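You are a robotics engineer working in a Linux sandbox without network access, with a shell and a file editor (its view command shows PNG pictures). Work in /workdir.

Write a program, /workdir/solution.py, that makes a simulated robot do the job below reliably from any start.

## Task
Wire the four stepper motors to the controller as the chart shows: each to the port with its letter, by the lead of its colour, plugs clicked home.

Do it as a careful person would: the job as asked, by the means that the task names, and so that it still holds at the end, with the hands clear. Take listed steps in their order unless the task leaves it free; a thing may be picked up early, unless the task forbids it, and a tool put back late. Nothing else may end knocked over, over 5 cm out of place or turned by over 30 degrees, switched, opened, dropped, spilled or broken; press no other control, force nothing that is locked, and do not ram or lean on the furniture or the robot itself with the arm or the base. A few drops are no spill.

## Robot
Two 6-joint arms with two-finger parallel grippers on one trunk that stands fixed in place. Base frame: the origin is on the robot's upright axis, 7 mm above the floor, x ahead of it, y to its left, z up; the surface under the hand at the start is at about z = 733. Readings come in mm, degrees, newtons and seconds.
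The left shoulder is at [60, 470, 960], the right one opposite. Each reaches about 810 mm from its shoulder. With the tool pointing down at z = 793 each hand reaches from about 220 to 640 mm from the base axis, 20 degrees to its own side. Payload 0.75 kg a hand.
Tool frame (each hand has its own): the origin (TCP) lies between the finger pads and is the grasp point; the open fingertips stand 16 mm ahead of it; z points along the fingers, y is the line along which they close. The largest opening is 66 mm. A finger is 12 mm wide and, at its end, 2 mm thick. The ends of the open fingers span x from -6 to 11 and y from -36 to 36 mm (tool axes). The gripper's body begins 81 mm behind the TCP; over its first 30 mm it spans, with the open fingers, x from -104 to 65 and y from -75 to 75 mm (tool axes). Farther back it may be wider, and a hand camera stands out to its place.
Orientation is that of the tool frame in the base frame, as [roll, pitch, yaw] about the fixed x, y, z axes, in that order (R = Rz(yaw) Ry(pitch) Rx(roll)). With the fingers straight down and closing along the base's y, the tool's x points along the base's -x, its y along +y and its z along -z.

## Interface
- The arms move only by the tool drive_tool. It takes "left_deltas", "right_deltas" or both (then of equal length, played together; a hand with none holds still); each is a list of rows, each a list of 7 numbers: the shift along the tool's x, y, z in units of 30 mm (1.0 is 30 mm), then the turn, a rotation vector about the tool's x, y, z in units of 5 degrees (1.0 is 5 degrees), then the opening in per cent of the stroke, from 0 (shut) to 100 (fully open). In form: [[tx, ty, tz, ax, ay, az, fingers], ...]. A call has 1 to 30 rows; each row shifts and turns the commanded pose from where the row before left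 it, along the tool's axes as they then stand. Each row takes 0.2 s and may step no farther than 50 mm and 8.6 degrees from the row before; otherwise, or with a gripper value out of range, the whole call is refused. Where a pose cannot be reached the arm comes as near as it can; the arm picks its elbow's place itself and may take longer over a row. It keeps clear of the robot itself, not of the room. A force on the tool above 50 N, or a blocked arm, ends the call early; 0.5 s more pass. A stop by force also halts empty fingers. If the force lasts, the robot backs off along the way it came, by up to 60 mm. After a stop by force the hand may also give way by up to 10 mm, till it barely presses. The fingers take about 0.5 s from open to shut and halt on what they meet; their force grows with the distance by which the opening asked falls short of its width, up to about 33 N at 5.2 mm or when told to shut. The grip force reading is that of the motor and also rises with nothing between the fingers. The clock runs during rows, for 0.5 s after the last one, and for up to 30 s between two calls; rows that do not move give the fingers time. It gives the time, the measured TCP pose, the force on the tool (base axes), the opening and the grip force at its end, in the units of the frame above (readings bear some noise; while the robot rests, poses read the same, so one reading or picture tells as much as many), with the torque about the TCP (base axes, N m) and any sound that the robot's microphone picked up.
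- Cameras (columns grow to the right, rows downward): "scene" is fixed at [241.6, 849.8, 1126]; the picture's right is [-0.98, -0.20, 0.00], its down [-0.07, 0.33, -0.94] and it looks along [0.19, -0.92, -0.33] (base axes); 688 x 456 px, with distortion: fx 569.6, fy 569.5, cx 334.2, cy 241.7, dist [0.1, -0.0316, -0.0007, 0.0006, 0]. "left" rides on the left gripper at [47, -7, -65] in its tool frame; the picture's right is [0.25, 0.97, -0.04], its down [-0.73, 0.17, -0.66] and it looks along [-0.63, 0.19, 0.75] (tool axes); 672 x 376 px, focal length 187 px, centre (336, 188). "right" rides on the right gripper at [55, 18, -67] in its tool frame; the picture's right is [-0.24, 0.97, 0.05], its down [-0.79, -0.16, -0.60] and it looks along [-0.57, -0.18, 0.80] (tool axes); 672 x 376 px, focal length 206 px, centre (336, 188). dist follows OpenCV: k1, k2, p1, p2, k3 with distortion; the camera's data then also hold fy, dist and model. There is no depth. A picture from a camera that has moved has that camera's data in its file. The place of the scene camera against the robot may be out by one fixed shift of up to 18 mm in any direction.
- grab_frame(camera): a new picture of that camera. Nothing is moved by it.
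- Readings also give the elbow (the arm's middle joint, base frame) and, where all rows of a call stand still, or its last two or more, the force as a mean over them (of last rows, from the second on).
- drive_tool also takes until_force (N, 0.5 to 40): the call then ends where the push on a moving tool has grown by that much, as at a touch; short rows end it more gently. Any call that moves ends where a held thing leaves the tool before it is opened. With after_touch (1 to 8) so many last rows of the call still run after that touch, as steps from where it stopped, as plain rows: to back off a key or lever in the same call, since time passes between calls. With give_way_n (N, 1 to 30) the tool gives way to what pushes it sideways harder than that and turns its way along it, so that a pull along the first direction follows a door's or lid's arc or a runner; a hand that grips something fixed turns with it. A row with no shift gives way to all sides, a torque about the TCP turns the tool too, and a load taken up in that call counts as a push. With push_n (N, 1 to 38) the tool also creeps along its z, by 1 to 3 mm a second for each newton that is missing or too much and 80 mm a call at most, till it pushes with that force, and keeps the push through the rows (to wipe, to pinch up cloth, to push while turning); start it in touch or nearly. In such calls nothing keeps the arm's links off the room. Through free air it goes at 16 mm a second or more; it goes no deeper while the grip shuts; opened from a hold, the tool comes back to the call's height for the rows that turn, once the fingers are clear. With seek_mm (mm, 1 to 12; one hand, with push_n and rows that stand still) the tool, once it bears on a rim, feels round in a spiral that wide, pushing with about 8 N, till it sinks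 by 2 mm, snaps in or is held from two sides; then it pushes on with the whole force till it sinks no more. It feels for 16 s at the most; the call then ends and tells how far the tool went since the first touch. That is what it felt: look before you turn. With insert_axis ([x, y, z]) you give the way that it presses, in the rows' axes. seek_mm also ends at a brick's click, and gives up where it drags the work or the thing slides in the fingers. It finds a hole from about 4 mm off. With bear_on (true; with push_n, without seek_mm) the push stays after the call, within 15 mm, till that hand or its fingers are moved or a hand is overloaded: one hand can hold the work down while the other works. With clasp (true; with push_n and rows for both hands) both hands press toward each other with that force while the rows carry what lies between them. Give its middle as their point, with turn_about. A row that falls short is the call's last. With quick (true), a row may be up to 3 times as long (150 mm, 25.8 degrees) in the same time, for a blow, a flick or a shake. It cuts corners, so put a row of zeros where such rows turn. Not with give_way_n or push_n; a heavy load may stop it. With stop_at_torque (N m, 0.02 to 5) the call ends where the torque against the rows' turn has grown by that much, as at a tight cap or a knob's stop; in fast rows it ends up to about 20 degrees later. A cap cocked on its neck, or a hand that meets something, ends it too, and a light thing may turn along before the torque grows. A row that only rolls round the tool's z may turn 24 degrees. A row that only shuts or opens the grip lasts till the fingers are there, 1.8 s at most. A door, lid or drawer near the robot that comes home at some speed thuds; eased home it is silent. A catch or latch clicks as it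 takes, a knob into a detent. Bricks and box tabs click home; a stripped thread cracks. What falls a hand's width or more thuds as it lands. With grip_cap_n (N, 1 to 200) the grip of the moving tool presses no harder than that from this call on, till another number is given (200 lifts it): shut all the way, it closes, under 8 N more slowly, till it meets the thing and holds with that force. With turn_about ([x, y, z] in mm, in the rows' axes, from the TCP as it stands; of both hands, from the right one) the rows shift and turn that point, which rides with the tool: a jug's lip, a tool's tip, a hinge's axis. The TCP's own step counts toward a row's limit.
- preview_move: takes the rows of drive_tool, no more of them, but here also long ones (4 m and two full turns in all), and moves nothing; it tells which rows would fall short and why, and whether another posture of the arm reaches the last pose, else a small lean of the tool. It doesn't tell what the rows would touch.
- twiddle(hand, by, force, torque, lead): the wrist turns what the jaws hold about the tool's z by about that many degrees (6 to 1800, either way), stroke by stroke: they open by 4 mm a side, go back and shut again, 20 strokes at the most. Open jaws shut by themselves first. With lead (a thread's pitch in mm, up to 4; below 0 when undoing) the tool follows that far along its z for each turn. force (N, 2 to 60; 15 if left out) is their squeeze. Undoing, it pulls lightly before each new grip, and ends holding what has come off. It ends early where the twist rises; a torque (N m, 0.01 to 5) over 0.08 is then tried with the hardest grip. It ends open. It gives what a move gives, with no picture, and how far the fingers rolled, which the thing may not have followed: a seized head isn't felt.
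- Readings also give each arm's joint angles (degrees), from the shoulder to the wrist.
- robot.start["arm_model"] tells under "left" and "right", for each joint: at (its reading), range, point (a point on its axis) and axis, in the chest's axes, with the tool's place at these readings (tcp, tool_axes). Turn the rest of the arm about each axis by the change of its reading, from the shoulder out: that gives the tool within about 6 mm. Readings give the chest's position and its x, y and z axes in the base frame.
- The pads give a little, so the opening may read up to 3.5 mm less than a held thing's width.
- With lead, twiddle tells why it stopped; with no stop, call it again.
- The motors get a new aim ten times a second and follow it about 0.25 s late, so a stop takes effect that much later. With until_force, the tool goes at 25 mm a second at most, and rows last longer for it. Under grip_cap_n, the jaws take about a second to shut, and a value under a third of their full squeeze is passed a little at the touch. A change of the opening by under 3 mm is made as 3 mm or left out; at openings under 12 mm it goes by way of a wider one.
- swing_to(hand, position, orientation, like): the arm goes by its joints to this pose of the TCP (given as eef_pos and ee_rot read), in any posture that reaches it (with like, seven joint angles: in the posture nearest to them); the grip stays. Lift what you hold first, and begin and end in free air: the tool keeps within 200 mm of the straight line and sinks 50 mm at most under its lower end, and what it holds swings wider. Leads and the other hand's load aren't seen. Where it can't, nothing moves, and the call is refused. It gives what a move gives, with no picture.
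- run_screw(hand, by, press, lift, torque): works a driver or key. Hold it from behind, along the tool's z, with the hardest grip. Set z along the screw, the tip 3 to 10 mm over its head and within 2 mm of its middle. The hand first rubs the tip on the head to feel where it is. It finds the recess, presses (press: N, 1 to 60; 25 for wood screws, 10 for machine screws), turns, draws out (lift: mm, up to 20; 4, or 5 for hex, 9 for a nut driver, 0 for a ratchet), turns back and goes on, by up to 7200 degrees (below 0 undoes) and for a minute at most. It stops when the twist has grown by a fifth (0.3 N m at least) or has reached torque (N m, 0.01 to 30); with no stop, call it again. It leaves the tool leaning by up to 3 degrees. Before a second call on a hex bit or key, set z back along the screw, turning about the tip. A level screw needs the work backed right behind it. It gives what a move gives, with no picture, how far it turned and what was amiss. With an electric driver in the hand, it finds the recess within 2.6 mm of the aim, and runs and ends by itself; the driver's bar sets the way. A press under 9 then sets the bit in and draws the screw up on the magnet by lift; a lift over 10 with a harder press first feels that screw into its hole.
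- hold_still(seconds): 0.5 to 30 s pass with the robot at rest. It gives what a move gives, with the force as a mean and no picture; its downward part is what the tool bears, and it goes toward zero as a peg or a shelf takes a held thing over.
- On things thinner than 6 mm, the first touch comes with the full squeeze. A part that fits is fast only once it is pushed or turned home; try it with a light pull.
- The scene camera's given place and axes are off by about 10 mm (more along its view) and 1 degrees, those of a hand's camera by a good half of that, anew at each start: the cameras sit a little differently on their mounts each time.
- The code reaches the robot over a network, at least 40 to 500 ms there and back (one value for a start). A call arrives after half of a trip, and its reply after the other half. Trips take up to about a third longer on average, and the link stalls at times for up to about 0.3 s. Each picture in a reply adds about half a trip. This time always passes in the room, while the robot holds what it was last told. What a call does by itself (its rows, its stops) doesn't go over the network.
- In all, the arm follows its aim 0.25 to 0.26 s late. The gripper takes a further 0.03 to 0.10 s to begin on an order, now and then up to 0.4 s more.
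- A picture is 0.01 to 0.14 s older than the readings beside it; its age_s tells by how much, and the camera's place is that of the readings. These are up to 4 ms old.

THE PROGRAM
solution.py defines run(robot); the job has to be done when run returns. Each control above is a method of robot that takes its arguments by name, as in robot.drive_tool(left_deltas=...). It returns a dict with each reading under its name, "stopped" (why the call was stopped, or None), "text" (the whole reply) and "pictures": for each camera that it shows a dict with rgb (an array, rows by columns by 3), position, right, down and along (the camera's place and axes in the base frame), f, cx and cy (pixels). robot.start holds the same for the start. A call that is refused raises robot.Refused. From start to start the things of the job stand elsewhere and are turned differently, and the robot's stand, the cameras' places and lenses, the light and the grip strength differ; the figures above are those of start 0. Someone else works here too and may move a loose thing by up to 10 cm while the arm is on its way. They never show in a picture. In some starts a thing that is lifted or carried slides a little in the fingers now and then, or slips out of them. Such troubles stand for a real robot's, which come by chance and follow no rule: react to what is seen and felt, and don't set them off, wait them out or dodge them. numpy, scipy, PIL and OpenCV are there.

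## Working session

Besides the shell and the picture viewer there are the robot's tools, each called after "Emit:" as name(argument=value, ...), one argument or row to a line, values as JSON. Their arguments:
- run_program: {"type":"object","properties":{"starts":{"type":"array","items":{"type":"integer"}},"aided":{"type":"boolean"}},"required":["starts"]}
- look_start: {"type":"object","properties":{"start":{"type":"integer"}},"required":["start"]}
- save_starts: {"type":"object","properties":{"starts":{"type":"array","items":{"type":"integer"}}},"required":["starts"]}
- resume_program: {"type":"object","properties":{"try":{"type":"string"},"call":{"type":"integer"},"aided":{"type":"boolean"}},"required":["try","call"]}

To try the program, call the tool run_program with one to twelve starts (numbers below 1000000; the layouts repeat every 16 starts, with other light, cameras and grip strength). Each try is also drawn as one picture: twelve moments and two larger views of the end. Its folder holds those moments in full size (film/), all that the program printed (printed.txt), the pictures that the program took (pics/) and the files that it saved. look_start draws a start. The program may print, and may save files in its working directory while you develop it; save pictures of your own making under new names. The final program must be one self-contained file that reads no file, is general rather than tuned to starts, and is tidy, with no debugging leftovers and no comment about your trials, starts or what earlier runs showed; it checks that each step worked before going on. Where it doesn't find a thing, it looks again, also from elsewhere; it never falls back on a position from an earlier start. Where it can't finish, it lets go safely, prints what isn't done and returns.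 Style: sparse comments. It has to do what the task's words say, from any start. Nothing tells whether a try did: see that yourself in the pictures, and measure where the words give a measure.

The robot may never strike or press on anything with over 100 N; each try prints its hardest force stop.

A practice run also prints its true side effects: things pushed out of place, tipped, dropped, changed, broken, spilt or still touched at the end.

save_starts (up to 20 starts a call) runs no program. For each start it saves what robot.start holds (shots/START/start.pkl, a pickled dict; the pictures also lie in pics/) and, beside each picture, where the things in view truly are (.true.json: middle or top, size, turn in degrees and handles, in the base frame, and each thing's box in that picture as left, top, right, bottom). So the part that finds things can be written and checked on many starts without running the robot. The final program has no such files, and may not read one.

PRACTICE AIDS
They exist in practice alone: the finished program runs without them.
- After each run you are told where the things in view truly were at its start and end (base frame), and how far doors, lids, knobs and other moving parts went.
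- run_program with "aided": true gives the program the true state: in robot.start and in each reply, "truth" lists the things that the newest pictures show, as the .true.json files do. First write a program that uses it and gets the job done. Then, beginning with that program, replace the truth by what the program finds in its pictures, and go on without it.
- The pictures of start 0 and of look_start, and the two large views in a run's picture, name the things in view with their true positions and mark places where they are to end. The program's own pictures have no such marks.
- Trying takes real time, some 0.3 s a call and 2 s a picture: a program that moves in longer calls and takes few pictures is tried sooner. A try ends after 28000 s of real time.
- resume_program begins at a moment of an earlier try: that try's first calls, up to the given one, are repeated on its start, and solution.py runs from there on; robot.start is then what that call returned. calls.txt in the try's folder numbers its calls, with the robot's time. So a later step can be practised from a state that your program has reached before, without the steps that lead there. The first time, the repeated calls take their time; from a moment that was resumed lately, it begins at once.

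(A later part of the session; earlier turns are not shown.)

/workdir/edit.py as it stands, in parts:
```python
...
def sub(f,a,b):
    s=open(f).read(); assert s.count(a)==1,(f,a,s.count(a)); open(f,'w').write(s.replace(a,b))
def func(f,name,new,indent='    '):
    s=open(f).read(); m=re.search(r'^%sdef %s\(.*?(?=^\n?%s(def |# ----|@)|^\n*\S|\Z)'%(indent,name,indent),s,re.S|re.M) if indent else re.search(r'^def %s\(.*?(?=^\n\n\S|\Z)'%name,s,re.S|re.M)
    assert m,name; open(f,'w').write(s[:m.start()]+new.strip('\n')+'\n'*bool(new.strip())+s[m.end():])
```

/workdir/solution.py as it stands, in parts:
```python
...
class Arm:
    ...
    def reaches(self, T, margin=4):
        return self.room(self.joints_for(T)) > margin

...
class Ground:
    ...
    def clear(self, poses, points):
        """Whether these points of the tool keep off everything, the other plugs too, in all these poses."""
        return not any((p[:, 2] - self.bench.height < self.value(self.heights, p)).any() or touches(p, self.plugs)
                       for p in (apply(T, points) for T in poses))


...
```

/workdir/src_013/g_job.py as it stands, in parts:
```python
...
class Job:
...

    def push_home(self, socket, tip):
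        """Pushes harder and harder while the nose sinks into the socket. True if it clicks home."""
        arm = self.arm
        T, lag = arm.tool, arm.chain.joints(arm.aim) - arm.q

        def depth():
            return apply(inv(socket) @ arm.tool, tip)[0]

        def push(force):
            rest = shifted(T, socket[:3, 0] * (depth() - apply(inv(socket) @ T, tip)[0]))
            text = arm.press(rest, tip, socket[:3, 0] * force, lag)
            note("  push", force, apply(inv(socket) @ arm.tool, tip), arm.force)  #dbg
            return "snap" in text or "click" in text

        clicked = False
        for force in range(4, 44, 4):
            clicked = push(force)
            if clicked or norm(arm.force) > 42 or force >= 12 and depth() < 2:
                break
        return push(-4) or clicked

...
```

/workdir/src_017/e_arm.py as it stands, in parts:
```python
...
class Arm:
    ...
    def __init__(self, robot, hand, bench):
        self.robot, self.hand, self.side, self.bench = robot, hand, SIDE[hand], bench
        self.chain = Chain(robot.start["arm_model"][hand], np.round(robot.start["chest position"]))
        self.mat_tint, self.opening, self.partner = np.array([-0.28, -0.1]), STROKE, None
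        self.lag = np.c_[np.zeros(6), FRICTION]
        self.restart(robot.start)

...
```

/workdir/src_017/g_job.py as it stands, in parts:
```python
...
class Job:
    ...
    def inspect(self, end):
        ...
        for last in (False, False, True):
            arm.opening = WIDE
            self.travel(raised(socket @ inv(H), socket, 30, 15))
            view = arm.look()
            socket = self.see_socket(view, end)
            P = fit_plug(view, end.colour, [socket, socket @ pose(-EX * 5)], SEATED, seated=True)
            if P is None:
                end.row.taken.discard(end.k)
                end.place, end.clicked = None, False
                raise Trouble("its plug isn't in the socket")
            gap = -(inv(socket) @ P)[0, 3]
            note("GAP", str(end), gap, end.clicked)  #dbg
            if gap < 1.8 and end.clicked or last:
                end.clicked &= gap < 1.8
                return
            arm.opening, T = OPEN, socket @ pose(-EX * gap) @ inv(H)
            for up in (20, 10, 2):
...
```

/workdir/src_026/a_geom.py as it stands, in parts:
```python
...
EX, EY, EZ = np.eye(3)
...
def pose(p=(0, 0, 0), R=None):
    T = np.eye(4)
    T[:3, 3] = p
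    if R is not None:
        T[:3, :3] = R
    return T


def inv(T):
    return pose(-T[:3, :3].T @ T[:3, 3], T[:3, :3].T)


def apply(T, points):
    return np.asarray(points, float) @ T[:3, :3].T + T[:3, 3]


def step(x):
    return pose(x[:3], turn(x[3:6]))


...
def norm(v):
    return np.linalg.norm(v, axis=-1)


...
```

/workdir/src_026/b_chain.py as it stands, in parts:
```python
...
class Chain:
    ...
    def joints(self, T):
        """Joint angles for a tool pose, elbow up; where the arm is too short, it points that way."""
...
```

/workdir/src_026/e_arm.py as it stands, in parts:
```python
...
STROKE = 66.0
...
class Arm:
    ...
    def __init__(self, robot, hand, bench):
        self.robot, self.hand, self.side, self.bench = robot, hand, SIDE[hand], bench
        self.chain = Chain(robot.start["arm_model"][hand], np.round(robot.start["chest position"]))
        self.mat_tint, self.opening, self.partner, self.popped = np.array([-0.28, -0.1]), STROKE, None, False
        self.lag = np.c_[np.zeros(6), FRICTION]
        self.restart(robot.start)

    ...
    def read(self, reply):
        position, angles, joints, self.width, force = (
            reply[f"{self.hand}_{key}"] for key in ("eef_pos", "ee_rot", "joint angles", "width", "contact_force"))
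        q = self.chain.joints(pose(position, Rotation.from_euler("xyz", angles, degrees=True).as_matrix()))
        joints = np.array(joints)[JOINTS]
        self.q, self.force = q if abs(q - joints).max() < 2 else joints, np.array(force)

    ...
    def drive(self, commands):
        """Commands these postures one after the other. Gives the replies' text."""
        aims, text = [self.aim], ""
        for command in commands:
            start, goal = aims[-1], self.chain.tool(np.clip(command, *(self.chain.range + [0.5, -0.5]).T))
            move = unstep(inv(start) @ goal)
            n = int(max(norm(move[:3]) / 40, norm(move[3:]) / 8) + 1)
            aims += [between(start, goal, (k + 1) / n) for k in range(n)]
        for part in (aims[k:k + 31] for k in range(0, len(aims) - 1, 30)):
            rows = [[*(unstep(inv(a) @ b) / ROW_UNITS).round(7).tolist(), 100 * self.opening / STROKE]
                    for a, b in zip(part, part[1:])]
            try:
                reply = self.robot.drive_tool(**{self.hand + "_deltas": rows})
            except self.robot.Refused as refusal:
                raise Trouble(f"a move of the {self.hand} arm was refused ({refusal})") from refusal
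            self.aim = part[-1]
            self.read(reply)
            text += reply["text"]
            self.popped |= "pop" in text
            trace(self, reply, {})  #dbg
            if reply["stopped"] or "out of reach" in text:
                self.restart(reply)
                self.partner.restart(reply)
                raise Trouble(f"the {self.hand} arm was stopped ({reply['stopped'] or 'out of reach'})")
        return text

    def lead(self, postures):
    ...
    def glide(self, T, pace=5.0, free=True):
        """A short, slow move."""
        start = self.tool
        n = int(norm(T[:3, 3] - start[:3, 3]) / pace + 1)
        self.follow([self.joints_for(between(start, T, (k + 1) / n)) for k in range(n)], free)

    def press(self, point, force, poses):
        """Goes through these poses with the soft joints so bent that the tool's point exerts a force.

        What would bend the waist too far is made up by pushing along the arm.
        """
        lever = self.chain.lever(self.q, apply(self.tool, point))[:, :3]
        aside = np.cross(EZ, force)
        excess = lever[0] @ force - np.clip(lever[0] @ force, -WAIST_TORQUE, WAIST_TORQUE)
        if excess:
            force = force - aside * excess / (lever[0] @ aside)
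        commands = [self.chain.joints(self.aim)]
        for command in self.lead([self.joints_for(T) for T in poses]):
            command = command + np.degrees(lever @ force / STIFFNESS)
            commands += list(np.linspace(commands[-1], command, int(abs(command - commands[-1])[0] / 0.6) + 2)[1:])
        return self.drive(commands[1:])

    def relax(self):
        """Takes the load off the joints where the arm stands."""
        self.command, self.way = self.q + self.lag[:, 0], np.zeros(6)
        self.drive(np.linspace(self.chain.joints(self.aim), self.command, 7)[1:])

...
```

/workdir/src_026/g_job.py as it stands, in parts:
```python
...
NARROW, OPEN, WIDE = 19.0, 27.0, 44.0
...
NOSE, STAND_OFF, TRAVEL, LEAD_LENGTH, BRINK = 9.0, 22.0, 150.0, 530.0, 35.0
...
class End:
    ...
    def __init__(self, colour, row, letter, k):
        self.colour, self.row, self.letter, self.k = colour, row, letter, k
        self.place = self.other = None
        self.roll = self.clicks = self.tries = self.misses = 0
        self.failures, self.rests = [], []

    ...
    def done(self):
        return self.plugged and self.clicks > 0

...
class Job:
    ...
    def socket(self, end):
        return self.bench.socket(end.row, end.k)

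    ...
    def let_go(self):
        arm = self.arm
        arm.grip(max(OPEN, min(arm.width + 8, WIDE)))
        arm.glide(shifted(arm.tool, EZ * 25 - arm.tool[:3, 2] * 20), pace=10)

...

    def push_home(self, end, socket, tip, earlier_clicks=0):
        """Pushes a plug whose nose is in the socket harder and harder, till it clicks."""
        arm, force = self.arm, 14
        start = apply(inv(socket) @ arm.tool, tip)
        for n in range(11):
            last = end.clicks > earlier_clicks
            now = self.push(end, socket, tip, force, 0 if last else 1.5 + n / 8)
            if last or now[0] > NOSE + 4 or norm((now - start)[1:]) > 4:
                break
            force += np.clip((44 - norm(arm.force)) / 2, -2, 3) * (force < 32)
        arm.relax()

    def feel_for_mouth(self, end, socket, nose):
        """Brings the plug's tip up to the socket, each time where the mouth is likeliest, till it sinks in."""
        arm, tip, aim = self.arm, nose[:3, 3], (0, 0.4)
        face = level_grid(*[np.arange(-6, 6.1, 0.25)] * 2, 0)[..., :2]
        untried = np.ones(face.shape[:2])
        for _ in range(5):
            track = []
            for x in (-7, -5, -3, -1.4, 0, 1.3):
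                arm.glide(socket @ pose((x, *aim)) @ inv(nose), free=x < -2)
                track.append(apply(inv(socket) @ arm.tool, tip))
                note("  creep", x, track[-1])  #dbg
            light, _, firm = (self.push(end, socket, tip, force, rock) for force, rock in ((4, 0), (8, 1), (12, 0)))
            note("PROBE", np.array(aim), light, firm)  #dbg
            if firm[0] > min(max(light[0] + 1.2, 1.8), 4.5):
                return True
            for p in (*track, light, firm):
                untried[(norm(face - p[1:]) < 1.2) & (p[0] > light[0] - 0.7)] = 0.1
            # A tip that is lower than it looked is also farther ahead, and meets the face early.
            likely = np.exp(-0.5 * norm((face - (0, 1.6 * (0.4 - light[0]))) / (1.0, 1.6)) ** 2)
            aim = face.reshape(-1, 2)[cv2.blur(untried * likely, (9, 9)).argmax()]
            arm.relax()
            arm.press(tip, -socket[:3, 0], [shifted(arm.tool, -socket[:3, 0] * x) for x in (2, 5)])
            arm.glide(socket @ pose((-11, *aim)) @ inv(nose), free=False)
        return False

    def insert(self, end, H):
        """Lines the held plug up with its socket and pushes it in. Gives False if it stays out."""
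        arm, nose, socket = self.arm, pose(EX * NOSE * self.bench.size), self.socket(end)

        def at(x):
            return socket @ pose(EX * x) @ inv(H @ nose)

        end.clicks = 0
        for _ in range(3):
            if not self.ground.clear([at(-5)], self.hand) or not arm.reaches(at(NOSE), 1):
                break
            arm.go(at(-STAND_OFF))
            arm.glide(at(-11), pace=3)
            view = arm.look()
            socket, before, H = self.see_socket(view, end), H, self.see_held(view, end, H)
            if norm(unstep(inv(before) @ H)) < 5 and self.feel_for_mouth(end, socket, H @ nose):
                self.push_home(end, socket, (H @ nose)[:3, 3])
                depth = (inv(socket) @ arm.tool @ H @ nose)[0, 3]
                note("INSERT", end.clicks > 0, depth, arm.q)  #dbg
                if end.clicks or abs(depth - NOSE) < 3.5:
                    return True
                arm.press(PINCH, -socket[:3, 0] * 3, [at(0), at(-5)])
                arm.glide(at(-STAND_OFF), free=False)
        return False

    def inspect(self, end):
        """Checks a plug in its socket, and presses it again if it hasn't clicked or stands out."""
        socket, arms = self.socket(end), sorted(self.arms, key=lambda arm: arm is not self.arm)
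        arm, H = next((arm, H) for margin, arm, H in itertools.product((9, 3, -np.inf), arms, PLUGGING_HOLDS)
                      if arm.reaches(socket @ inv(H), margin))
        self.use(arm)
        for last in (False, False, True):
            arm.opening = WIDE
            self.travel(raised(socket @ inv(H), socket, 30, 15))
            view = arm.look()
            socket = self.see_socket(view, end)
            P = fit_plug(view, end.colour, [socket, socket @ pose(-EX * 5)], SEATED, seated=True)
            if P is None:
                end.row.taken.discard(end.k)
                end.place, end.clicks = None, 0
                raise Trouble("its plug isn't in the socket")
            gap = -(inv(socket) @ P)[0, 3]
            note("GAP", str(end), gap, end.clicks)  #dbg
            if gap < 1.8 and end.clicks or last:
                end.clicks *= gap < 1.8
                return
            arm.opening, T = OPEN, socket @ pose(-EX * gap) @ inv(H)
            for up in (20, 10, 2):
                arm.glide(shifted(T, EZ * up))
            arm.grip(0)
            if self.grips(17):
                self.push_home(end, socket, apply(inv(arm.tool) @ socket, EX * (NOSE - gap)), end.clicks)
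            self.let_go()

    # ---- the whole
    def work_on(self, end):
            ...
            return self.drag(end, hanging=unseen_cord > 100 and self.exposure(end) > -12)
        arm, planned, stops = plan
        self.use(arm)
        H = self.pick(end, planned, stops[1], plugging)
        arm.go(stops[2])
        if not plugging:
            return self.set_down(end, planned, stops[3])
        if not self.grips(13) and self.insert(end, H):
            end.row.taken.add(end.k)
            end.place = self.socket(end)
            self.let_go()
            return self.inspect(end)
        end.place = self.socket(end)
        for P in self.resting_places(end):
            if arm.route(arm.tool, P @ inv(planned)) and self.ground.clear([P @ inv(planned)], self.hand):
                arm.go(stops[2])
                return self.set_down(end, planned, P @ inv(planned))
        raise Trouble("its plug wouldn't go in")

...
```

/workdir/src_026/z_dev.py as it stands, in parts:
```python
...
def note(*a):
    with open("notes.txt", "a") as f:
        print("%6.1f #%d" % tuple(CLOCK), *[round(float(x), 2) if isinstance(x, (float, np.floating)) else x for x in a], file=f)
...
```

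```bash
cd /workdir && sed -n 466,510p src/g_job.py; cat summ.py
```

```text
        arm.glide(shifted(T, EZ * 2), free=False)
        self.let_go()

    def free_hand(self, end):
        """Gently gets rid of whatever the hand holds."""
        arm, frame = self.arm, self.bench.frame
        if arm is None or arm.tool[2, 3] > self.bench.height + 60 and arm.opening:
            return
        x, _, z = apply(inv(frame) @ arm.tool, PINCH)
        if arm.opening == 0 and arm.width > 1.5 and z > 16 and not end.plugged:
            arm.go(shifted(arm.tool, frame[:3, 0] * min(-110 - x, 0)))
            arm.glide(shifted(arm.tool, EZ * (11 - z)), free=False)
            end.place = level(apply(arm.tool, PINCH), heading(arm.tool))
        self.let_go()

    def cord_holds(self, end):
        """Middles and headings of straight bits of an end's cord, those near the plug and lying alone first."""
        plug, holds = apply(end.place, -13 * EX), []
        grid = level_grid(*(np.arange(c - 300, c + 300, 1.5) for c in plug[:2]), self.bench.height + 2)
        cord, span = grid[self.view.at(end.colour, grid) > 0.3], np.arange(-12.0, 13)
        for distance in range(36, 290, 9):
            piece = cord[abs(norm(cord - plug) - distance) < 9]
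            if len(piece) > 12:
                centre = piece.mean(0)
                _, spread, axes = np.linalg.svd((piece - centre) / np.sqrt(len(piece)), full_matrices=False)
                if spread[1] < 2.2 and spread[0] < 9:
                    near = sum(littered(self.view, end, centre + level_grid(span, span, z)) for z in (0, 15))
                    risk = distance + 90 * near + 200 * end.failed_at(centre, 15)
                    holds.append((risk, centre, np.degrees(np.arctan2(axes[0, 1], axes[0, 0]))))
        return [hold[1:] for hold in sorted(holds, key=lambda hold: hold[0])]

    def pulls(self, end, centre):
        """Straight pulls at a point of a cord that would draw its plug on to the open mat, the best first."""
        anchor, ahead = self.socket(end.other)[:3, 3], end.place[:3, 3] - centre

        def drawback(pull):
            P = shifted(end.place, 0.85 * pull)
            p = apply(inv(self.bench.frame), P[:3, 3])[:2]
            taut = end.other.plugged * max(norm(centre + pull - anchor) + norm(ahead) + 60 - LEAD_LENGTH, 0)
            return (norm(pull) + 70 * pull @ ahead / norm(pull) / norm(ahead) + 10 * taut
                    + 3 * norm(p - np.clip(p, (-190, -230), (-100, 230))) + 100 * crowded(self.view, end, P)
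                    + 3 * sum(max(70 - apart(P, Q), 0) for Q in self.ground.plugs)
                    + 150 * (not self.ground.clear([P @ inv(hold(30))], self.hand)))

        pulls = [turn(EZ * yaw)[:, 0] * length for length in (60, 90, 120) for yaw in range(0, 360, 30)]
import sys,re,glob,collections
for run in sys.argv[1:]:
    for d in sorted(glob.glob(f'runs/{run}*')):
        try: L=open(d+'/notes.txt').read().split('\n')
        except: print(d,'no notes'); continue
        c=collections.Counter()
        for l in L:
            if ' WORK ' in l:
                for k in ('PLUG','MOVE','DRAG'):
                    if ' '+k+' ' in l: c[k]+=1
            if 'PROBE' in l: c['probe']+=1
            if 'REGRASP' in l: c['regrasp']+=1
            if 'INSERT True' in l: c['insT']+=1
            if 'INSERT False' in l: c['insF']+=1
            if 'TROUBLE' in l: c['T:'+l.split('TROUBLE ')[1][:30]]+=1
            if 'TEXT' in l:
                for k in ('snap','pop','thud','stopped','reach','crack'):
                    if k in l: c[k]+=1
        gaps=[float(l.split()[-2]) for l in L if ' GAP ' in l][-8:]
        cpu=[l.split()[-1] for l in L if ' cpu ' in l]
        print(d,dict(c),gaps,cpu)
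```

```bash
cd /workdir && diff -r src src_026 && echo same; grep -h "INSERT" runs/02[126]_*/notes.txt | awk '{print $4, $5}' | sort -k1,1 -k2,2n | awk '{a[$1]=a[$1]" "$2} END{for(k in a) print k, a[k]}'; grep -n -B8 -A10 "stopped" runs/026_start32/notes.txt | cut -c1-230 | head -80
```

```text
same
True  7.29 7.41 7.51 7.52 7.53 7.6 7.62 7.62 7.68 7.72 7.74 7.75 7.76 7.82 7.84 7.87 7.88 7.89 7.9 7.93 7.94 7.96 7.96 7.97 8.01 8.01 8.01 8.09 8.09 8.1 8.1 8.1 8.1 8.12 8.16 8.16 8.16 8.17 8.2 8.2 8.21 8.24 8.24 8.28 8.29 8.32 8.33 8.34 8.34 8.37 8.39 8.39 8.4 8.42 8.45 8.49 8.51 8.51 8.53 8.53 8.54 8.55 8.55 8.56 8.59 8.61 8.61 8.61 8.62 8.65 8.66 8.67 8.67 8.68 8.7 8.7 8.71 8.72 8.72 8.73 8.73 8.73 8.74 8.75 8.75 8.76 8.77 8.78 8.78 8.79 8.81 8.81 8.82 8.83 8.83 8.84 8.85 8.85 8.86 8.86 8.86 8.87 8.88 8.88 8.89 8.89 8.89 8.89 8.9 8.91 8.91 8.91 8.93 8.94 8.95 8.95 8.95 8.96 8.98 8.99 9.0 9.0 9.0 9.0 9.01 9.02 9.02 9.02 9.02 9.03 9.03 9.03 9.04 9.05 9.06 9.06 9.07 9.09 9.09 9.09 9.12 9.14 9.15 9.16 9.17 9.18 9.18 9.19 9.2 9.21 9.21 9.22 9.25 9.25 9.27 9.28 9.29 9.29 9.29 9.31 9.34 9.34 9.34 9.35 9.36 9.43 9.48 9.5 9.58 9.6 9.6 9.61 9.66 9.66 9.67 9.68 9.69 9.74 9.74 9.75 9.86 10.17 10.26 10.28 10.33 10.61 11.21 11.72 11.77
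False  10.22 12.12 12.91 12.93 13.78 15.09 15.19 15.26 17.37 26.16
551- 449.7 #292   push 8 1 [ 4.78  0.74 -0.42] [-19.4 -10.4   5.4] [-3.04  0.25 -0.89 -1.36  0.18  0.28]
552- 451.1 #293   push 12 0 [ 5.04  1.07 -0.61] [-29.5 -13.7   8.1] [-4.86  0.22 -1.29 -2.   -0.07  1.36]
553- 451.1 #293 PROBE [ 0.  -0.5] [ 1.49  1.89 -0.49] [ 5.04  1.07 -0.61]
554- 453.7 #294   push 14 1.5 [ 7.55  1.2  -0.73] [-24.1  -3.4   6.1] [-5.52 -0.19 -0.78 -2.26 -0.5   0.7 ]
555- 456.3 #295   push 17.0 1.62 [ 7.91  1.14 -1.14] [-34.4 -13.9   9.3] [-5.92 -0.19 -1.43 -2.29 -0.9   0.52]
556- 458.7 #296 TEXT ['heard: snap']
557- 458.7 #296   push 19.88 1.75 [ 9.68  0.73 -1.02] [-30.1  -9.1   7.7] [-5.84 -0.46 -1.54 -2.22 -1.2   0.47]
558- 459.5 #297   push 22.88 0 [ 9.69  1.05 -1.42] [-42.3 -21.4   8.9] [-5.85 -0.28 -2.72 -2.08 -1.33  0.72]
559: 460.3 #298 TEXT ['stopped in row 2 (right hand): the force on the tool passed its limit at 50 N (the readings are from after the stop); the commanded pose is now the measured one']
560: 460.3 #298 TROUBLE the right arm was stopped (stopped in row 2 (right hand): the force on the tool passed its limit at 50 N (the readings are from after the stop); the commanded pose is now the measured one)
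561: 461.4 #299 TEXT ['stopped in row 3 (right hand): the force on the tool passed its limit at 54 N (the readings are from after the stop); the commanded pose is now the measured one']
562: 462.5 #300 TEXT ['stopped in row 3 (right hand): the force on the tool passed its limit at 50 N (the readings are from after the stop); the commanded pose is now the measured one']
563- 463.9 #301 TEXT ['heard: pop']
564- 473.5 #308 sight right motors (212, 0.95, array([-0.28, -0.22, -0.41, -0.12, -0.25, -0.1 ]))
565- 473.5 #308   plug 40 0.93 1.0 [-0.27 -0.04  0.05 -1.27 -0.2  -0.93]
566- 473.5 #308   plug 28 0.65 1.0 [ 2.25  0.02  0.18 -0.83  0.15 -0.66]
567- 473.5 #308 GAP red lead to X of the motors 0.27 1
568- 484.8 #313 sight left controller (267, 1.0, array([-0.32, -0.08, -0.04,  0.04, -0.24, -0.05]))
569- 484.8 #313   plug 29 0.69 1.0 [-0.33 -0.28  0.01  0.35 -0.28  0.4 ]
570- 484.8 #313   plug 18 0.43 0.69 [-4.17 -0.17  0.13  0.72  0.1   0.11]
571- 484.8 #313 GAP blue lead to E of the controller 0.33 1
572- 490.2 #317 sight left controller (261, 1.0, array([-0.27, -0.55,  0.11, -0.08, -0.15, -0.08]))
--
894- 727.9 #494   push 12 0 [4.28 0.52 0.13] [-26.   -9.1   5.5] [-2.56 -0.27 -0.31 -0.67  0.3   1.38]
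895- 727.9 #494 PROBE [0.  0.4] [1.08 1.3  0.13] [4.28 0.52 0.13]
896- 730.3 #495   push 14 1.5 [ 4.88  0.94 -0.31] [-20.    0.4   3.7] [-3.41 -0.58 -0.18 -0.36 -0.2  -0.12]
897- 732.7 #496   push 17.0 1.62 [ 6.26  0.85 -0.29] [-30.9  -8.8   5.9] [-4.1  -0.59 -0.33 -1.41 -0.04  1.25]
898- 735.3 #497   push 20.0 1.75 [ 6.71  0.56 -0.53] [-34.2  -8.1   7.7] [-4.49 -0.76 -0.76 -1.09 -0.51  0.76]
899- 737.7 #498   push 23.0 1.88 [ 7.62  0.54 -0.78] [-35.4  -9.8   6.4] [-4.58 -1.13 -0.68 -1.45 -1.25  1.05]
900- 740.1 #499 TEXT ['heard: snap']
901- 740.1 #499   push 26.0 2.0 [ 8.96  0.24 -1.18] [-37.5 -12.    5.6] [-4.38 -1.21 -1.17 -1.77 -1.    1.05]
902: 741.2 #500 TEXT ['stopped in row 1 (right hand): the force on the tool passed its limit at 50 N (the readings are from after the stop); the commanded pose is now the measured one']
903: 741.2 #500 TROUBLE the right arm was stopped (stopped in row 1 (right hand): the force on the tool passed its limit at 50 N (the readings are from after the stop); the commanded pose is now the measured one)
904: 742.3 #501 TEXT ['heard: pop', 'stopped in row 3 (right hand): the force on the tool passed its limit at 50 N (the readings are from after the stop); the commanded pose is now the measured one']
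905- 753.2 #509 sight right motors (212, 0.99, array([ 0.02, -0.16,  0.06, -0.04, -0.05, -0.04]))
906- 753.2 #509   plug 42 0.98 1.0 [-0.57  0.37  0.1  -1.16  0.19 -3.57]
907- 753.2 #509   plug 28 0.65 1.0 [ 1.91  0.53  0.21 -0.98  0.39 -3.52]
908- 753.2 #509 GAP blue lead to E of the motors 0.57 1
909- 757.7 #513 sight right motors (151, 0.96, array([-0.3 , -0.46, -0.38, -0.12, -0.16, -0.09]))
910- 757.7 #513   plug 40 0.93 1.0 [-0.3  -0.1   0.02 -1.34 -0.15 -0.95]
911- 757.7 #513   plug 27 0.63 0.97 [ 1.44 -0.07  0.18 -0.96  0.15 -0.88]
912- 757.7 #513 GAP red lead to X of the motors 0.3 1
913- 769.9 #518 sight left motors (166, 0.97, array([-0.22,  0.04,  0.14, -0.04, -0.06, -0.06]))
914- 769.9 #518   plug 40 0.95 0.99 [-0.1  -0.3  -0.08 -0.78 -0.24  0.27]
```

```bash
cd /workdir && python3 - <<'E'
import glob,re,numpy as np
rows=[]
for d in sorted(glob.glob('runs/02[126]_*')):
    try: L=open(d+'/notes.txt').read().split('\n')
    except: continue
    for i,l in enumerate(L):
        if 'PROBE' in l:
            v=[np.array(x.split(),float) for x in re.findall(r'\[([^\]]*)\]',l)]
            nxt=next((m for m in L[i+1:] if 'PROBE' in m or 'INSERT' in m or 'TROUBLE' in m or 'held' in m),'')
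            aim,light,firm=v
            ok=firm[0] > min(max(light[0] + 1.2, 1.8), 4.5)
            last=None
            for m in L[i+1:]:
                if ' push ' in m: last=np.array(re.findall(r'\[([^\]]*)\]',m)[0].split(),float)
                elif 'TEXT' not in m: break
            rows.append((d[5:],l.split()[1],aim,light,firm,ok,' '.join(nxt.split()[2:5]),last))
np.set_printoptions(precision=1,suppress=True)
good=[r for r in rows if r[5] and 'True' in r[6]]
print(len(rows),len(good))
dr=np.array([np.linalg.norm(r[4][1:]-r[2]) for r in good]); print('drift from aim',np.percentile(dr,[50,90,97,100]))
dr=np.array([np.linalg.norm(r[4][1:]-r[3][1:]) for r in good]); print('drift from light',np.percentile(dr,[50,90,97,100]))
dr=np.array([np.linalg.norm(r[7][1:]) for r in good if r[7] is not None]); print('final lateral',np.percentile(dr,[50,90,97,100]))
dr=np.array([np.linalg.norm(r[7][1:]-r[4][1:]) for r in good if r[7] is not None]); print('final-firm lateral',np.percentile(dr,[50,90,97,100]))
dr=np.array([r[4][0] for r in good]); print('firm x',np.percentile(dr,[0,3,10,50,90,97,100]))
for r in rows:
    if not(r[5] and 'True' in r[6]): print(*r)
E
```

```text
215 189
drift from aim [0.8 1.5 1.9 2.3]
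drift from light [0.5 1.3 1.6 2.7]
final lateral [0.9 1.7 2.  5.1]
final-firm lateral [0.4 0.9 1.2 1.6]
firm x [2.5 3.6 4.1 6.  8.4 9.  9.7]
021_start27 #336 [0.  0.4] [ 0.3 -3.8  0.8] [ 0.9 -4.2 -1.3] False PROBE 1 [0. None
021_start27 #528 [0.  0.4] [ 0.8 -0.9  0.5] [ 1.3 -0.2 -0.3] False PROBE 1 [ None
021_start27 #540 [ 0.  -2.2] [-0.6  0.5 -3.3] [-0.2  1.7 -4.9] False PROBE 2 [0.25 None
021_start27 #552 [0.2 2.5] [-0.2 -4.3  0.3] [-0.3 -5.  -1.3] False PROBE 3 [1. None
022_start34 #112 [0.  0.4] [ 0.6 -2.8 -1.1] [ 0.5 -2.8 -1.3] False PROBE [ 0. None
022_start39 #345 [0.  0.4] [ 1.  -1.8  0.7] [ 3.4 -1.  -2.1] True INSERT False 12.93 [13.3  0.5 -5.4]
022_start39 #369 [0.  0.4] [ 5.9  1.1 -1.3] [ 9.1 -0.6 -2. ] True INSERT False 10.22 [11.  -0.1 -3.8]
022_start40 #305 [0.  0.4] [ 1.5 -0.4 -0.5] [ 3.5  0.7 -0.6] True TROUBLE the right [ 7.3  1.1 -1. ]
026_start32 #208 [0.  0.4] [-1.4 -1.1 -2. ] [-1.1 -1.1 -4.1] False PROBE [0. 3.] None
026_start32 #281 [0.  0.4] [ 0.8 -2.4 -0.4] [ 0.8 -2.5 -0.6] False PROBE [ 0. None
026_start32 #293 [ 0.  -0.5] [ 1.5  1.9 -0.5] [ 5.   1.1 -0.6] True TROUBLE the right [ 9.7  1.1 -1.4]
026_start32 #348 [0.  0.4] [0.7 0.1 1.2] [0.9 0.4 0.7] False PROBE [ 0. None
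026_start32 #494 [0.  0.4] [1.1 1.3 0.1] [4.3 0.5 0.1] True TROUBLE the right [ 9.   0.2 -1.2]
026_start33 #335 [0.  0.4] [-0.  -2.2 -0.8] [ 0.1 -3.4 -2.5] False PROBE [0.25 1.5 None
026_start35 #227 [0.  0.4] [-0.4  2.  -2.5] [-0.5  3.1 -5.2] False PROBE [0. 1.25] None
026_start36 #209 [0.  0.4] [ 2.1 -0.1  0.2] [ 2.5  0.3 -1.1] False PROBE [ 0. None
026_start46 #236 [0.  0.4] [-0.1  0.4 -1.9] [ 0.1  0.6 -2.9] False PROBE [0. 1.] None
026_start47 #285 [0.  0.4] [ 0.7  1.  -0.9] [ 3.6 -0.  -0.4] True INSERT False 17.37 [17.6 -1.1  0.8]
026_start47 #328 [0.  0.4] [ 1.6 -0.6 -1.2] [ 4.3 -0.1 -1.3] True INSERT False 15.19 [15.6 -0.4  0.6]
026_start47 #387 [0.  0.4] [ 1.2  0.1 -0.1] [ 4.  -0.1 -0.1] True INSERT False 15.09 [15.4 -1.5  1. ]
026_start47 #542 [0.  0.4] [ 1.5 -0.5 -0.8] [ 5.4 -0.1 -0.7] True INSERT False 15.26 [15.6 -0.7 -0.1]
026_start47 #561 [0.  0.4] [ 5.  -1.2  0.2] [8.6 0.3 0.1] True TROUBLE the right [11.5 -0.2 -1. ]
026_start47 #657 [0.  0.4] [ 1.6  0.2 -0.4] [ 3.8  0.3 -0.3] True INSERT False 13.78 [14.2 -0.6  0.9]
026_start47 #699 [0.  0.4] [0.5 0.7 0.5] [5.  0.  0.3] True INSERT False 12.91 [13.3 -1.4  0.3]
026_start47 #717 [0.  0.4] [ 4.2 -1.1  0.7] [8.  0.2 0.4] True INSERT False 12.12 [13.1 -0.1 -1.3]
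026_start56 #227 [0.  0.4] [ 0.  -0.8 -1. ] [15.7 -7.   7.4] True INSERT False 26.16 [ 26.1 -19.9   9.5]
```

```bash
cd /workdir && python3 - <<'E'
from edit import *
a,g='src/e_arm.py','src/g_job.py'
sub(a,"""        self.mat_tint, self.opening, self.partner, self.popped = np.array([-0.28, -0.1]), STROKE, None, False
""","""        self.mat_tint, self.opening, self.partner = np.array([-0.28, -0.1]), STROKE, None
        self.clicked = self.popped = False
""")
sub(a,'''        """Commands these postures one after the other. Gives the replies' text."""
        aims, text = [self.aim], ""
''','''        """Commands these postures one after the other, and listens for plugs going in or coming out."""
        aims = [self.aim]
''')
sub(a,'''            text += reply["text"]
            self.popped |= "pop" in text
''','''            text = reply["text"]
            self.clicked |= "snap" in text or "click" in text
            self.popped |= "pop" in text
''')
sub(a,'''or 'out of reach'})")
        return text
''','''or 'out of reach'})")
''')
sub(a,"        return self.drive(commands[1:])","        self.drive(commands[1:])")

sub(g,"""        self.roll = self.clicks = self.tries = self.misses = 0
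        self.failures, self.rests = [], []""","""        self.roll = self.tries = self.misses = 0
        self.clicked, self.failures, self.rests = False, [], []""")
sub(g,"return self.plugged and self.clicks > 0","return self.plugged and self.clicked")
func(g,'push','''
    def push(self, socket, tip, force, rock=0.0):
        """Pushes the held plug at a socket, rocking it by some degrees. Gives the tip's place in the socket."""
        arm, pivot = self.arm, pose(apply(self.arm.tool, tip), socket[:3, :3])
        moves = [(0.7, 0, 0, 0, *tilt) for tilt in ((rock, 0), (0, rock), (-rock, 0), (0, -rock), (0, 0)) if rock]
        poses = [pivot @ step(move) @ inv(pivot) @ arm.tool for move in (*moves, (1.7, 0, 0, 0, 0, 0))]
        arm.press(tip, socket[:3, 0] * force, poses)
        note("  push", force, rock, apply(inv(socket) @ arm.tool, tip), arm.force, arm.chain.joints(arm.aim) - arm.q)  #dbg
        return apply(inv(socket) @ arm.tool, tip)
''')
func(g,'push_home','''
    def push_home(self, socket, tip):
        """Pushes a plug whose nose is in the socket harder and harder, till it clicks or slides in the fingers."""
        arm, force = self.arm, 14
        start = now = apply(inv(socket) @ arm.tool, tip)
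        with contextlib.suppress(Trouble):
            for n in range(11):
                if arm.clicked or now[0] > NOSE + 4 or norm((now - start)[1:]) > 4:
                    break
                now = self.push(socket, tip, force, 1.5 + n / 8)
                force += np.clip((44 - norm(arm.force)) / 2, -2, 3) * (force < 32)
            arm.relax()
''')
sub(g,"def feel_for_mouth(self, end, socket, nose):","def feel_for_mouth(self, socket, nose):")
sub(g,"(self.push(end, socket, tip, force, rock) for","(self.push(socket, tip, force, rock) for")
sub(g,"""            if firm[0] > min(max(light[0] + 1.2, 1.8), 4.5):
                return True
""","""            yielded = firm[0] > min(max(light[0] + 1.2, 1.8), 4.5)
            if arm.clicked or yielded and norm(firm[1:] - aim) < 4:
                return True
""")
sub(g,"""            arm.glide(socket @ pose((-11, *aim)) @ inv(nose), free=False)
        return False
""","""            arm.glide(socket @ pose((-11, *aim)) @ inv(nose), free=False)
            if yielded:
                break
        return False
""")
sub(g,"""        end.clicks = 0
        for _ in range(3):""","""        arm.clicked = False
        for _ in range(3):""")
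sub(g,"""self.feel_for_mouth(end, socket, H @ nose):
                self.push_home(end, socket, (H @ nose)[:3, 3])
                depth = (inv(socket) @ arm.tool @ H @ nose)[0, 3]
                note("INSERT", end.clicks > 0, depth, arm.q)  #dbg
                if end.clicks or abs(depth - NOSE) < 3.5:
""","""self.feel_for_mouth(socket, H @ nose):
                self.push_home(socket, (H @ nose)[:3, 3])
                tip = (inv(socket) @ arm.tool @ H @ nose)[:3, 3]
                note("INSERT", arm.clicked, tip[0], arm.q)  #dbg
                if tip[0] > NOSE - 3.5 and (arm.clicked or norm(tip[1:]) < 4.2):
""")
sub(g,"end.place, end.clicks = None, 0","end.place, end.clicked = None, False")
sub(g,"""            note("GAP", str(end), gap, end.clicks)  #dbg
            if gap < 1.8 and end.clicks or last:
                end.clicks *= gap < 1.8
                return
            arm.opening, T = OPEN, socket @ pose(-EX * gap) @ inv(H)
""","""            note("GAP", str(end), gap, int(end.clicked))  #dbg
            if gap < 1.8 and end.clicked or last:
                end.clicked &= gap < 1.8
                return
            arm.opening, arm.clicked, T = OPEN, False, socket @ pose(-EX * gap) @ inv(H)
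""")
sub(g,"""                self.push_home(end, socket, apply(inv(arm.tool) @ socket, EX * (NOSE - gap)), end.clicks)
            self.let_go()
""","""                self.push_home(socket, apply(inv(arm.tool) @ socket, EX * (NOSE - gap)))
            self.let_go()
            end.clicked |= arm.clicked
""")
sub(g,"""            end.place = self.socket(end)
            self.let_go()
            return self.inspect(end)
""","""            end.place, end.clicked = self.socket(end), arm.clicked
            self.let_go()
            end.clicked = arm.clicked
            return self.inspect(end)
""")
E
grep -n "clicks\|clicked" src/*.py res.py mkres.py | cut -c1-170; sed -n '/def feel_for_mouth/,/def work_on/p' src/g_job.py
```

```text
src/e_arm.py:30:        self.clicked = self.popped = False
src/e_arm.py:108:            self.clicked |= "snap" in text or "click" in text
src/g_job.py:22:        self.clicked, self.failures, self.rests = False, [], []
src/g_job.py:33:        return self.plugged and self.clicked
src/g_job.py:581:        """Pushes a plug whose nose is in the socket harder and harder, till it clicks or slides in the fingers."""
src/g_job.py:586:                if arm.clicked or now[0] > NOSE + 4 or norm((now - start)[1:]) > 4:
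src/g_job.py:606:            if arm.clicked or yielded and norm(firm[1:] - aim) < 4:
src/g_job.py:627:        arm.clicked = False
src/g_job.py:638:                note("INSERT", arm.clicked, tip[0], arm.q)  #dbg
src/g_job.py:639:                if tip[0] > NOSE - 3.5 and (arm.clicked or norm(tip[1:]) < 4.2):
src/g_job.py:646:        """Checks a plug in its socket, and presses it again if it hasn't clicked or stands out."""
src/g_job.py:659:                end.place, end.clicked = None, False
src/g_job.py:662:            note("GAP", str(end), gap, int(end.clicked))  #dbg
src/g_job.py:663:            if gap < 1.8 and end.clicked or last:
src/g_job.py:664:                end.clicked &= gap < 1.8
src/g_job.py:666:            arm.opening, arm.clicked, T = OPEN, False, socket @ pose(-EX * gap) @ inv(H)
src/g_job.py:673:            end.clicked |= arm.clicked
src/g_job.py:709:            end.place, end.clicked = self.socket(end), arm.clicked
src/g_job.py:711:            end.clicked = arm.clicked
res.py:14:            if apart(P,self.socket(x))<14: x.row.taken.add(x.k); x.clicks=1; x.place=self.socket(x)
mkres.py:25:            if apart(P,self.socket(x))<14: x.row.taken.add(x.k); x.clicks=1; x.place=self.socket(x)
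    def feel_for_mouth(self, socket, nose):
        """Brings the plug's tip up to the socket, each time where the mouth is likeliest, till it sinks in."""
        arm, tip, aim = self.arm, nose[:3, 3], (0, 0.4)
        face = level_grid(*[np.arange(-6, 6.1, 0.25)] * 2, 0)[..., :2]
        untried = np.ones(face.shape[:2])
        for _ in range(5):
            track = []
            for x in (-7, -5, -3, -1.4, 0, 1.3):
                arm.glide(socket @ pose((x, *aim)) @ inv(nose), free=x < -2)
                track.append(apply(inv(socket) @ arm.tool, tip))
                note("  creep", x, track[-1])  #dbg
            light, _, firm = (self.push(socket, tip, force, rock) for force, rock in ((4, 0), (8, 1), (12, 0)))
            note("PROBE", np.array(aim), light, firm)  #dbg
            yielded = firm[0] > min(max(light[0] + 1.2, 1.8), 4.5)
            if arm.clicked or yielded and norm(firm[1:] - aim) < 4:
                return True
            for p in (*track, light, firm):
                untried[(norm(face - p[1:]) < 1.2) & (p[0] > light[0] - 0.7)] = 0.1
            # A tip that is lower than it looked is also farther ahead, and meets the face early.
            likely = np.exp(-0.5 * norm((face - (0, 1.6 * (0.4 - light[0]))) / (1.0, 1.6)) ** 2)
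            aim = face.reshape(-1, 2)[cv2.blur(untried * likely, (9, 9)).argmax()]
            arm.relax()
            arm.press(tip, -socket[:3, 0], [shifted(arm.tool, -socket[:3, 0] * x) for x in (2, 5)])
            arm.glide(socket @ pose((-11, *aim)) @ inv(nose), free=False)
            if yielded:
                break
        return False

    def insert(self, end, H):
        """Lines the held plug up with its socket and pushes it in. Gives False if it stays out."""
        arm, nose, socket = self.arm, pose(EX * NOSE * self.bench.size), self.socket(end)

        def at(x):
            return socket @ pose(EX * x) @ inv(H @ nose)

        arm.clicked = False
        for _ in range(3):
            if not self.ground.clear([at(-5)], self.hand) or not arm.reaches(at(NOSE), 1):
                break
            arm.go(at(-STAND_OFF))
            arm.glide(at(-11), pace=3)
            view = arm.look()
            socket, before, H = self.see_socket(view, end), H, self.see_held(view, end, H)
            if norm(unstep(inv(before) @ H)) < 5 and self.feel_for_mouth(socket, H @ nose):
                self.push_home(socket, (H @ nose)[:3, 3])
                tip = (inv(socket) @ arm.tool @ H @ nose)[:3, 3]
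                note("INSERT", arm.clicked, tip[0], arm.q)  #dbg
                if tip[0] > NOSE - 3.5 and (arm.clicked or norm(tip[1:]) < 4.2):
                    return True
                arm.press(PINCH, -socket[:3, 0] * 3, [at(0), at(-5)])
                arm.glide(at(-STAND_OFF), free=False)
        return False

    def inspect(self, end):
        """Checks a plug in its socket, and presses it again if it hasn't clicked or stands out."""
        socket, arms = self.socket(end), sorted(self.arms, key=lambda arm: arm is not self.arm)
        arm, H = next((arm, H) for margin, arm, H in itertools.product((9, 3, -np.inf), arms, PLUGGING_HOLDS)
                      if arm.reaches(socket @ inv(H), margin))
        self.use(arm)
        for last in (False, False, True):
            arm.opening = WIDE
            self.travel(raised(socket @ inv(H), socket, 30, 15))
            view = arm.look()
            socket = self.see_socket(view, end)
            P = fit_plug(view, end.colour, [socket, socket @ pose(-EX * 5)], SEATED, seated=True)
            if P is None:
                end.row.taken.discard(end.k)
                end.place, end.clicked = None, False
                raise Trouble("its plug isn't in the socket")
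            gap = -(inv(socket) @ P)[0, 3]
            note("GAP", str(end), gap, int(end.clicked))  #dbg
            if gap < 1.8 and end.clicked or last:
                end.clicked &= gap < 1.8
                return
            arm.opening, arm.clicked, T = OPEN, False, socket @ pose(-EX * gap) @ inv(H)
            for up in (20, 10, 2):
                arm.glide(shifted(T, EZ * up))
            arm.grip(0)
            if self.grips(17):
                self.push_home(socket, apply(inv(arm.tool) @ socket, EX * (NOSE - gap)))
            self.let_go()
            end.clicked |= arm.clicked

    # ---- the whole

    def work_on(self, end):
```

```bash
cd /workdir && python3 - <<'E'
from edit import *
g='src/g_job.py'
sub(g,"""        arm.clicked = False
        for _ in range(3):
            if not self.ground.clear([at(-5)], self.hand) or not arm.reaches(at(NOSE), 1):
                break
""","""        for _ in range(3):
            if not self.ground.clear([at(-5)], self.hand) or not arm.reaches(at(NOSE), 1):
                break
            arm.clicked = False
""")
sub(g,"""            end.place, end.clicked = self.socket(end), arm.clicked
            self.let_go()
            end.clicked = arm.clicked
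            return self.inspect(end)
""","""            self.leave_in_socket(end)
            return self.inspect(end)
""")
sub(g,"""            end.row.taken.add(end.k)
""","")
sub(g,"""            self.let_go()
            end.clicked |= arm.clicked
""","""            self.leave_in_socket(end)
""")
sub(g,"""    def inspect(self, end):""","""    def leave_in_socket(self, end):
        end.row.taken.add(end.k)
        end.place = self.socket(end)
        try:
            self.let_go()
        finally:
            end.clicked |= self.arm.clicked

    def inspect(self, end):""")
E
sed -i 's/x.clicks=1/x.clicked=True/' res.py mkres.py
sed -n '/def leave_in_socket/,/def attempt/p' src/g_job.py | grep -v '#dbg'; python3 build.py; python3 -m pyflakes solution.py 2>/dev/null | head
```

```text
    def leave_in_socket(self, end):
        end.row.taken.add(end.k)
        end.place = self.socket(end)
        try:
            self.let_go()
        finally:
            end.clicked |= self.arm.clicked

    def inspect(self, end):
        """Checks a plug in its socket, and presses it again if it hasn't clicked or stands out."""
        socket, arms = self.socket(end), sorted(self.arms, key=lambda arm: arm is not self.arm)
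        arm, H = next((arm, H) for margin, arm, H in itertools.product((9, 3, -np.inf), arms, PLUGGING_HOLDS)
                      if arm.reaches(socket @ inv(H), margin))
        self.use(arm)
        for last in (False, False, True):
            arm.opening = WIDE
            self.travel(raised(socket @ inv(H), socket, 30, 15))
            view = arm.look()
            socket = self.see_socket(view, end)
            P = fit_plug(view, end.colour, [socket, socket @ pose(-EX * 5)], SEATED, seated=True)
            if P is None:
                end.row.taken.discard(end.k)
                end.place, end.clicked = None, False
                raise Trouble("its plug isn't in the socket")
            gap = -(inv(socket) @ P)[0, 3]
            if gap < 1.8 and end.clicked or last:
                end.clicked &= gap < 1.8
                return
            arm.opening, arm.clicked, T = OPEN, False, socket @ pose(-EX * gap) @ inv(H)
            for up in (20, 10, 2):
                arm.glide(shifted(T, EZ * up))
            arm.grip(0)
            if self.grips(17):
                self.push_home(socket, apply(inv(arm.tool) @ socket, EX * (NOSE - gap)))
            self.leave_in_socket(end)

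    # ---- the whole

    def work_on(self, end):
        """Takes the next step with an end: plugs it in, or brings its plug to where that can be done."""
        if end.plugged:
            return self.inspect(end)
        if end.place is not None and end.misses % 5 == 4:
            end.failures.append(end.place[:3, 3])
            end.place = None
        seen = end.place is not None and self.peek(end)
        if not seen:
            arms = sorted(self.arms, key=lambda arm: arm is not self.arm)
            self.allot([view for arm in arms for view in self.scan(arm, (-40, 0, 50)[end.tries % 3])])
            if end.place is None:
                raise Trouble("its plug wasn't found")
            seen = self.peek(end)
        self.ground.plugs = [e.place for e in self.ends if e is not end and e.place is not None]
        unseen_cord = not seen and end.other.plugged and LEAD_LENGTH - apart(end.place, end.other.place)
        seen = seen and end.misses % 5 < 2 and not covered(self.view, end)
        # Plugging one end in shoves the other along. If that lies at an edge as well, this one only makes way.
        plan = seen and not end.rests and self.exposure(end.other) > -BRINK and self.plan_moving(end)
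        plugging = seen and not plan and self.plan_plugging(end, end.place)
        plan = plan or plugging or seen and self.plan_moving(end)
        if not plan:
            return self.drag(end, hanging=unseen_cord > 100 and self.exposure(end) > -12)
        arm, planned, stops = plan
        self.use(arm)
        H = self.pick(end, planned, stops[1], plugging)
        arm.go(stops[2])
        if not plugging:
            return self.set_down(end, planned, stops[3])
        if not self.grips(13) and self.insert(end, H):
            self.leave_in_socket(end)
            return self.inspect(end)
        end.place = self.socket(end)
        for P in self.resting_places(end):
            if arm.route(arm.tool, P @ inv(planned)) and self.ground.clear([P @ inv(planned)], self.hand):
                arm.go(stops[2])
                return self.set_down(end, planned, P @ inv(planned))
        raise Trouble("its plug wouldn't go in")

    def attempt(self, action, end):
1866 lines
```

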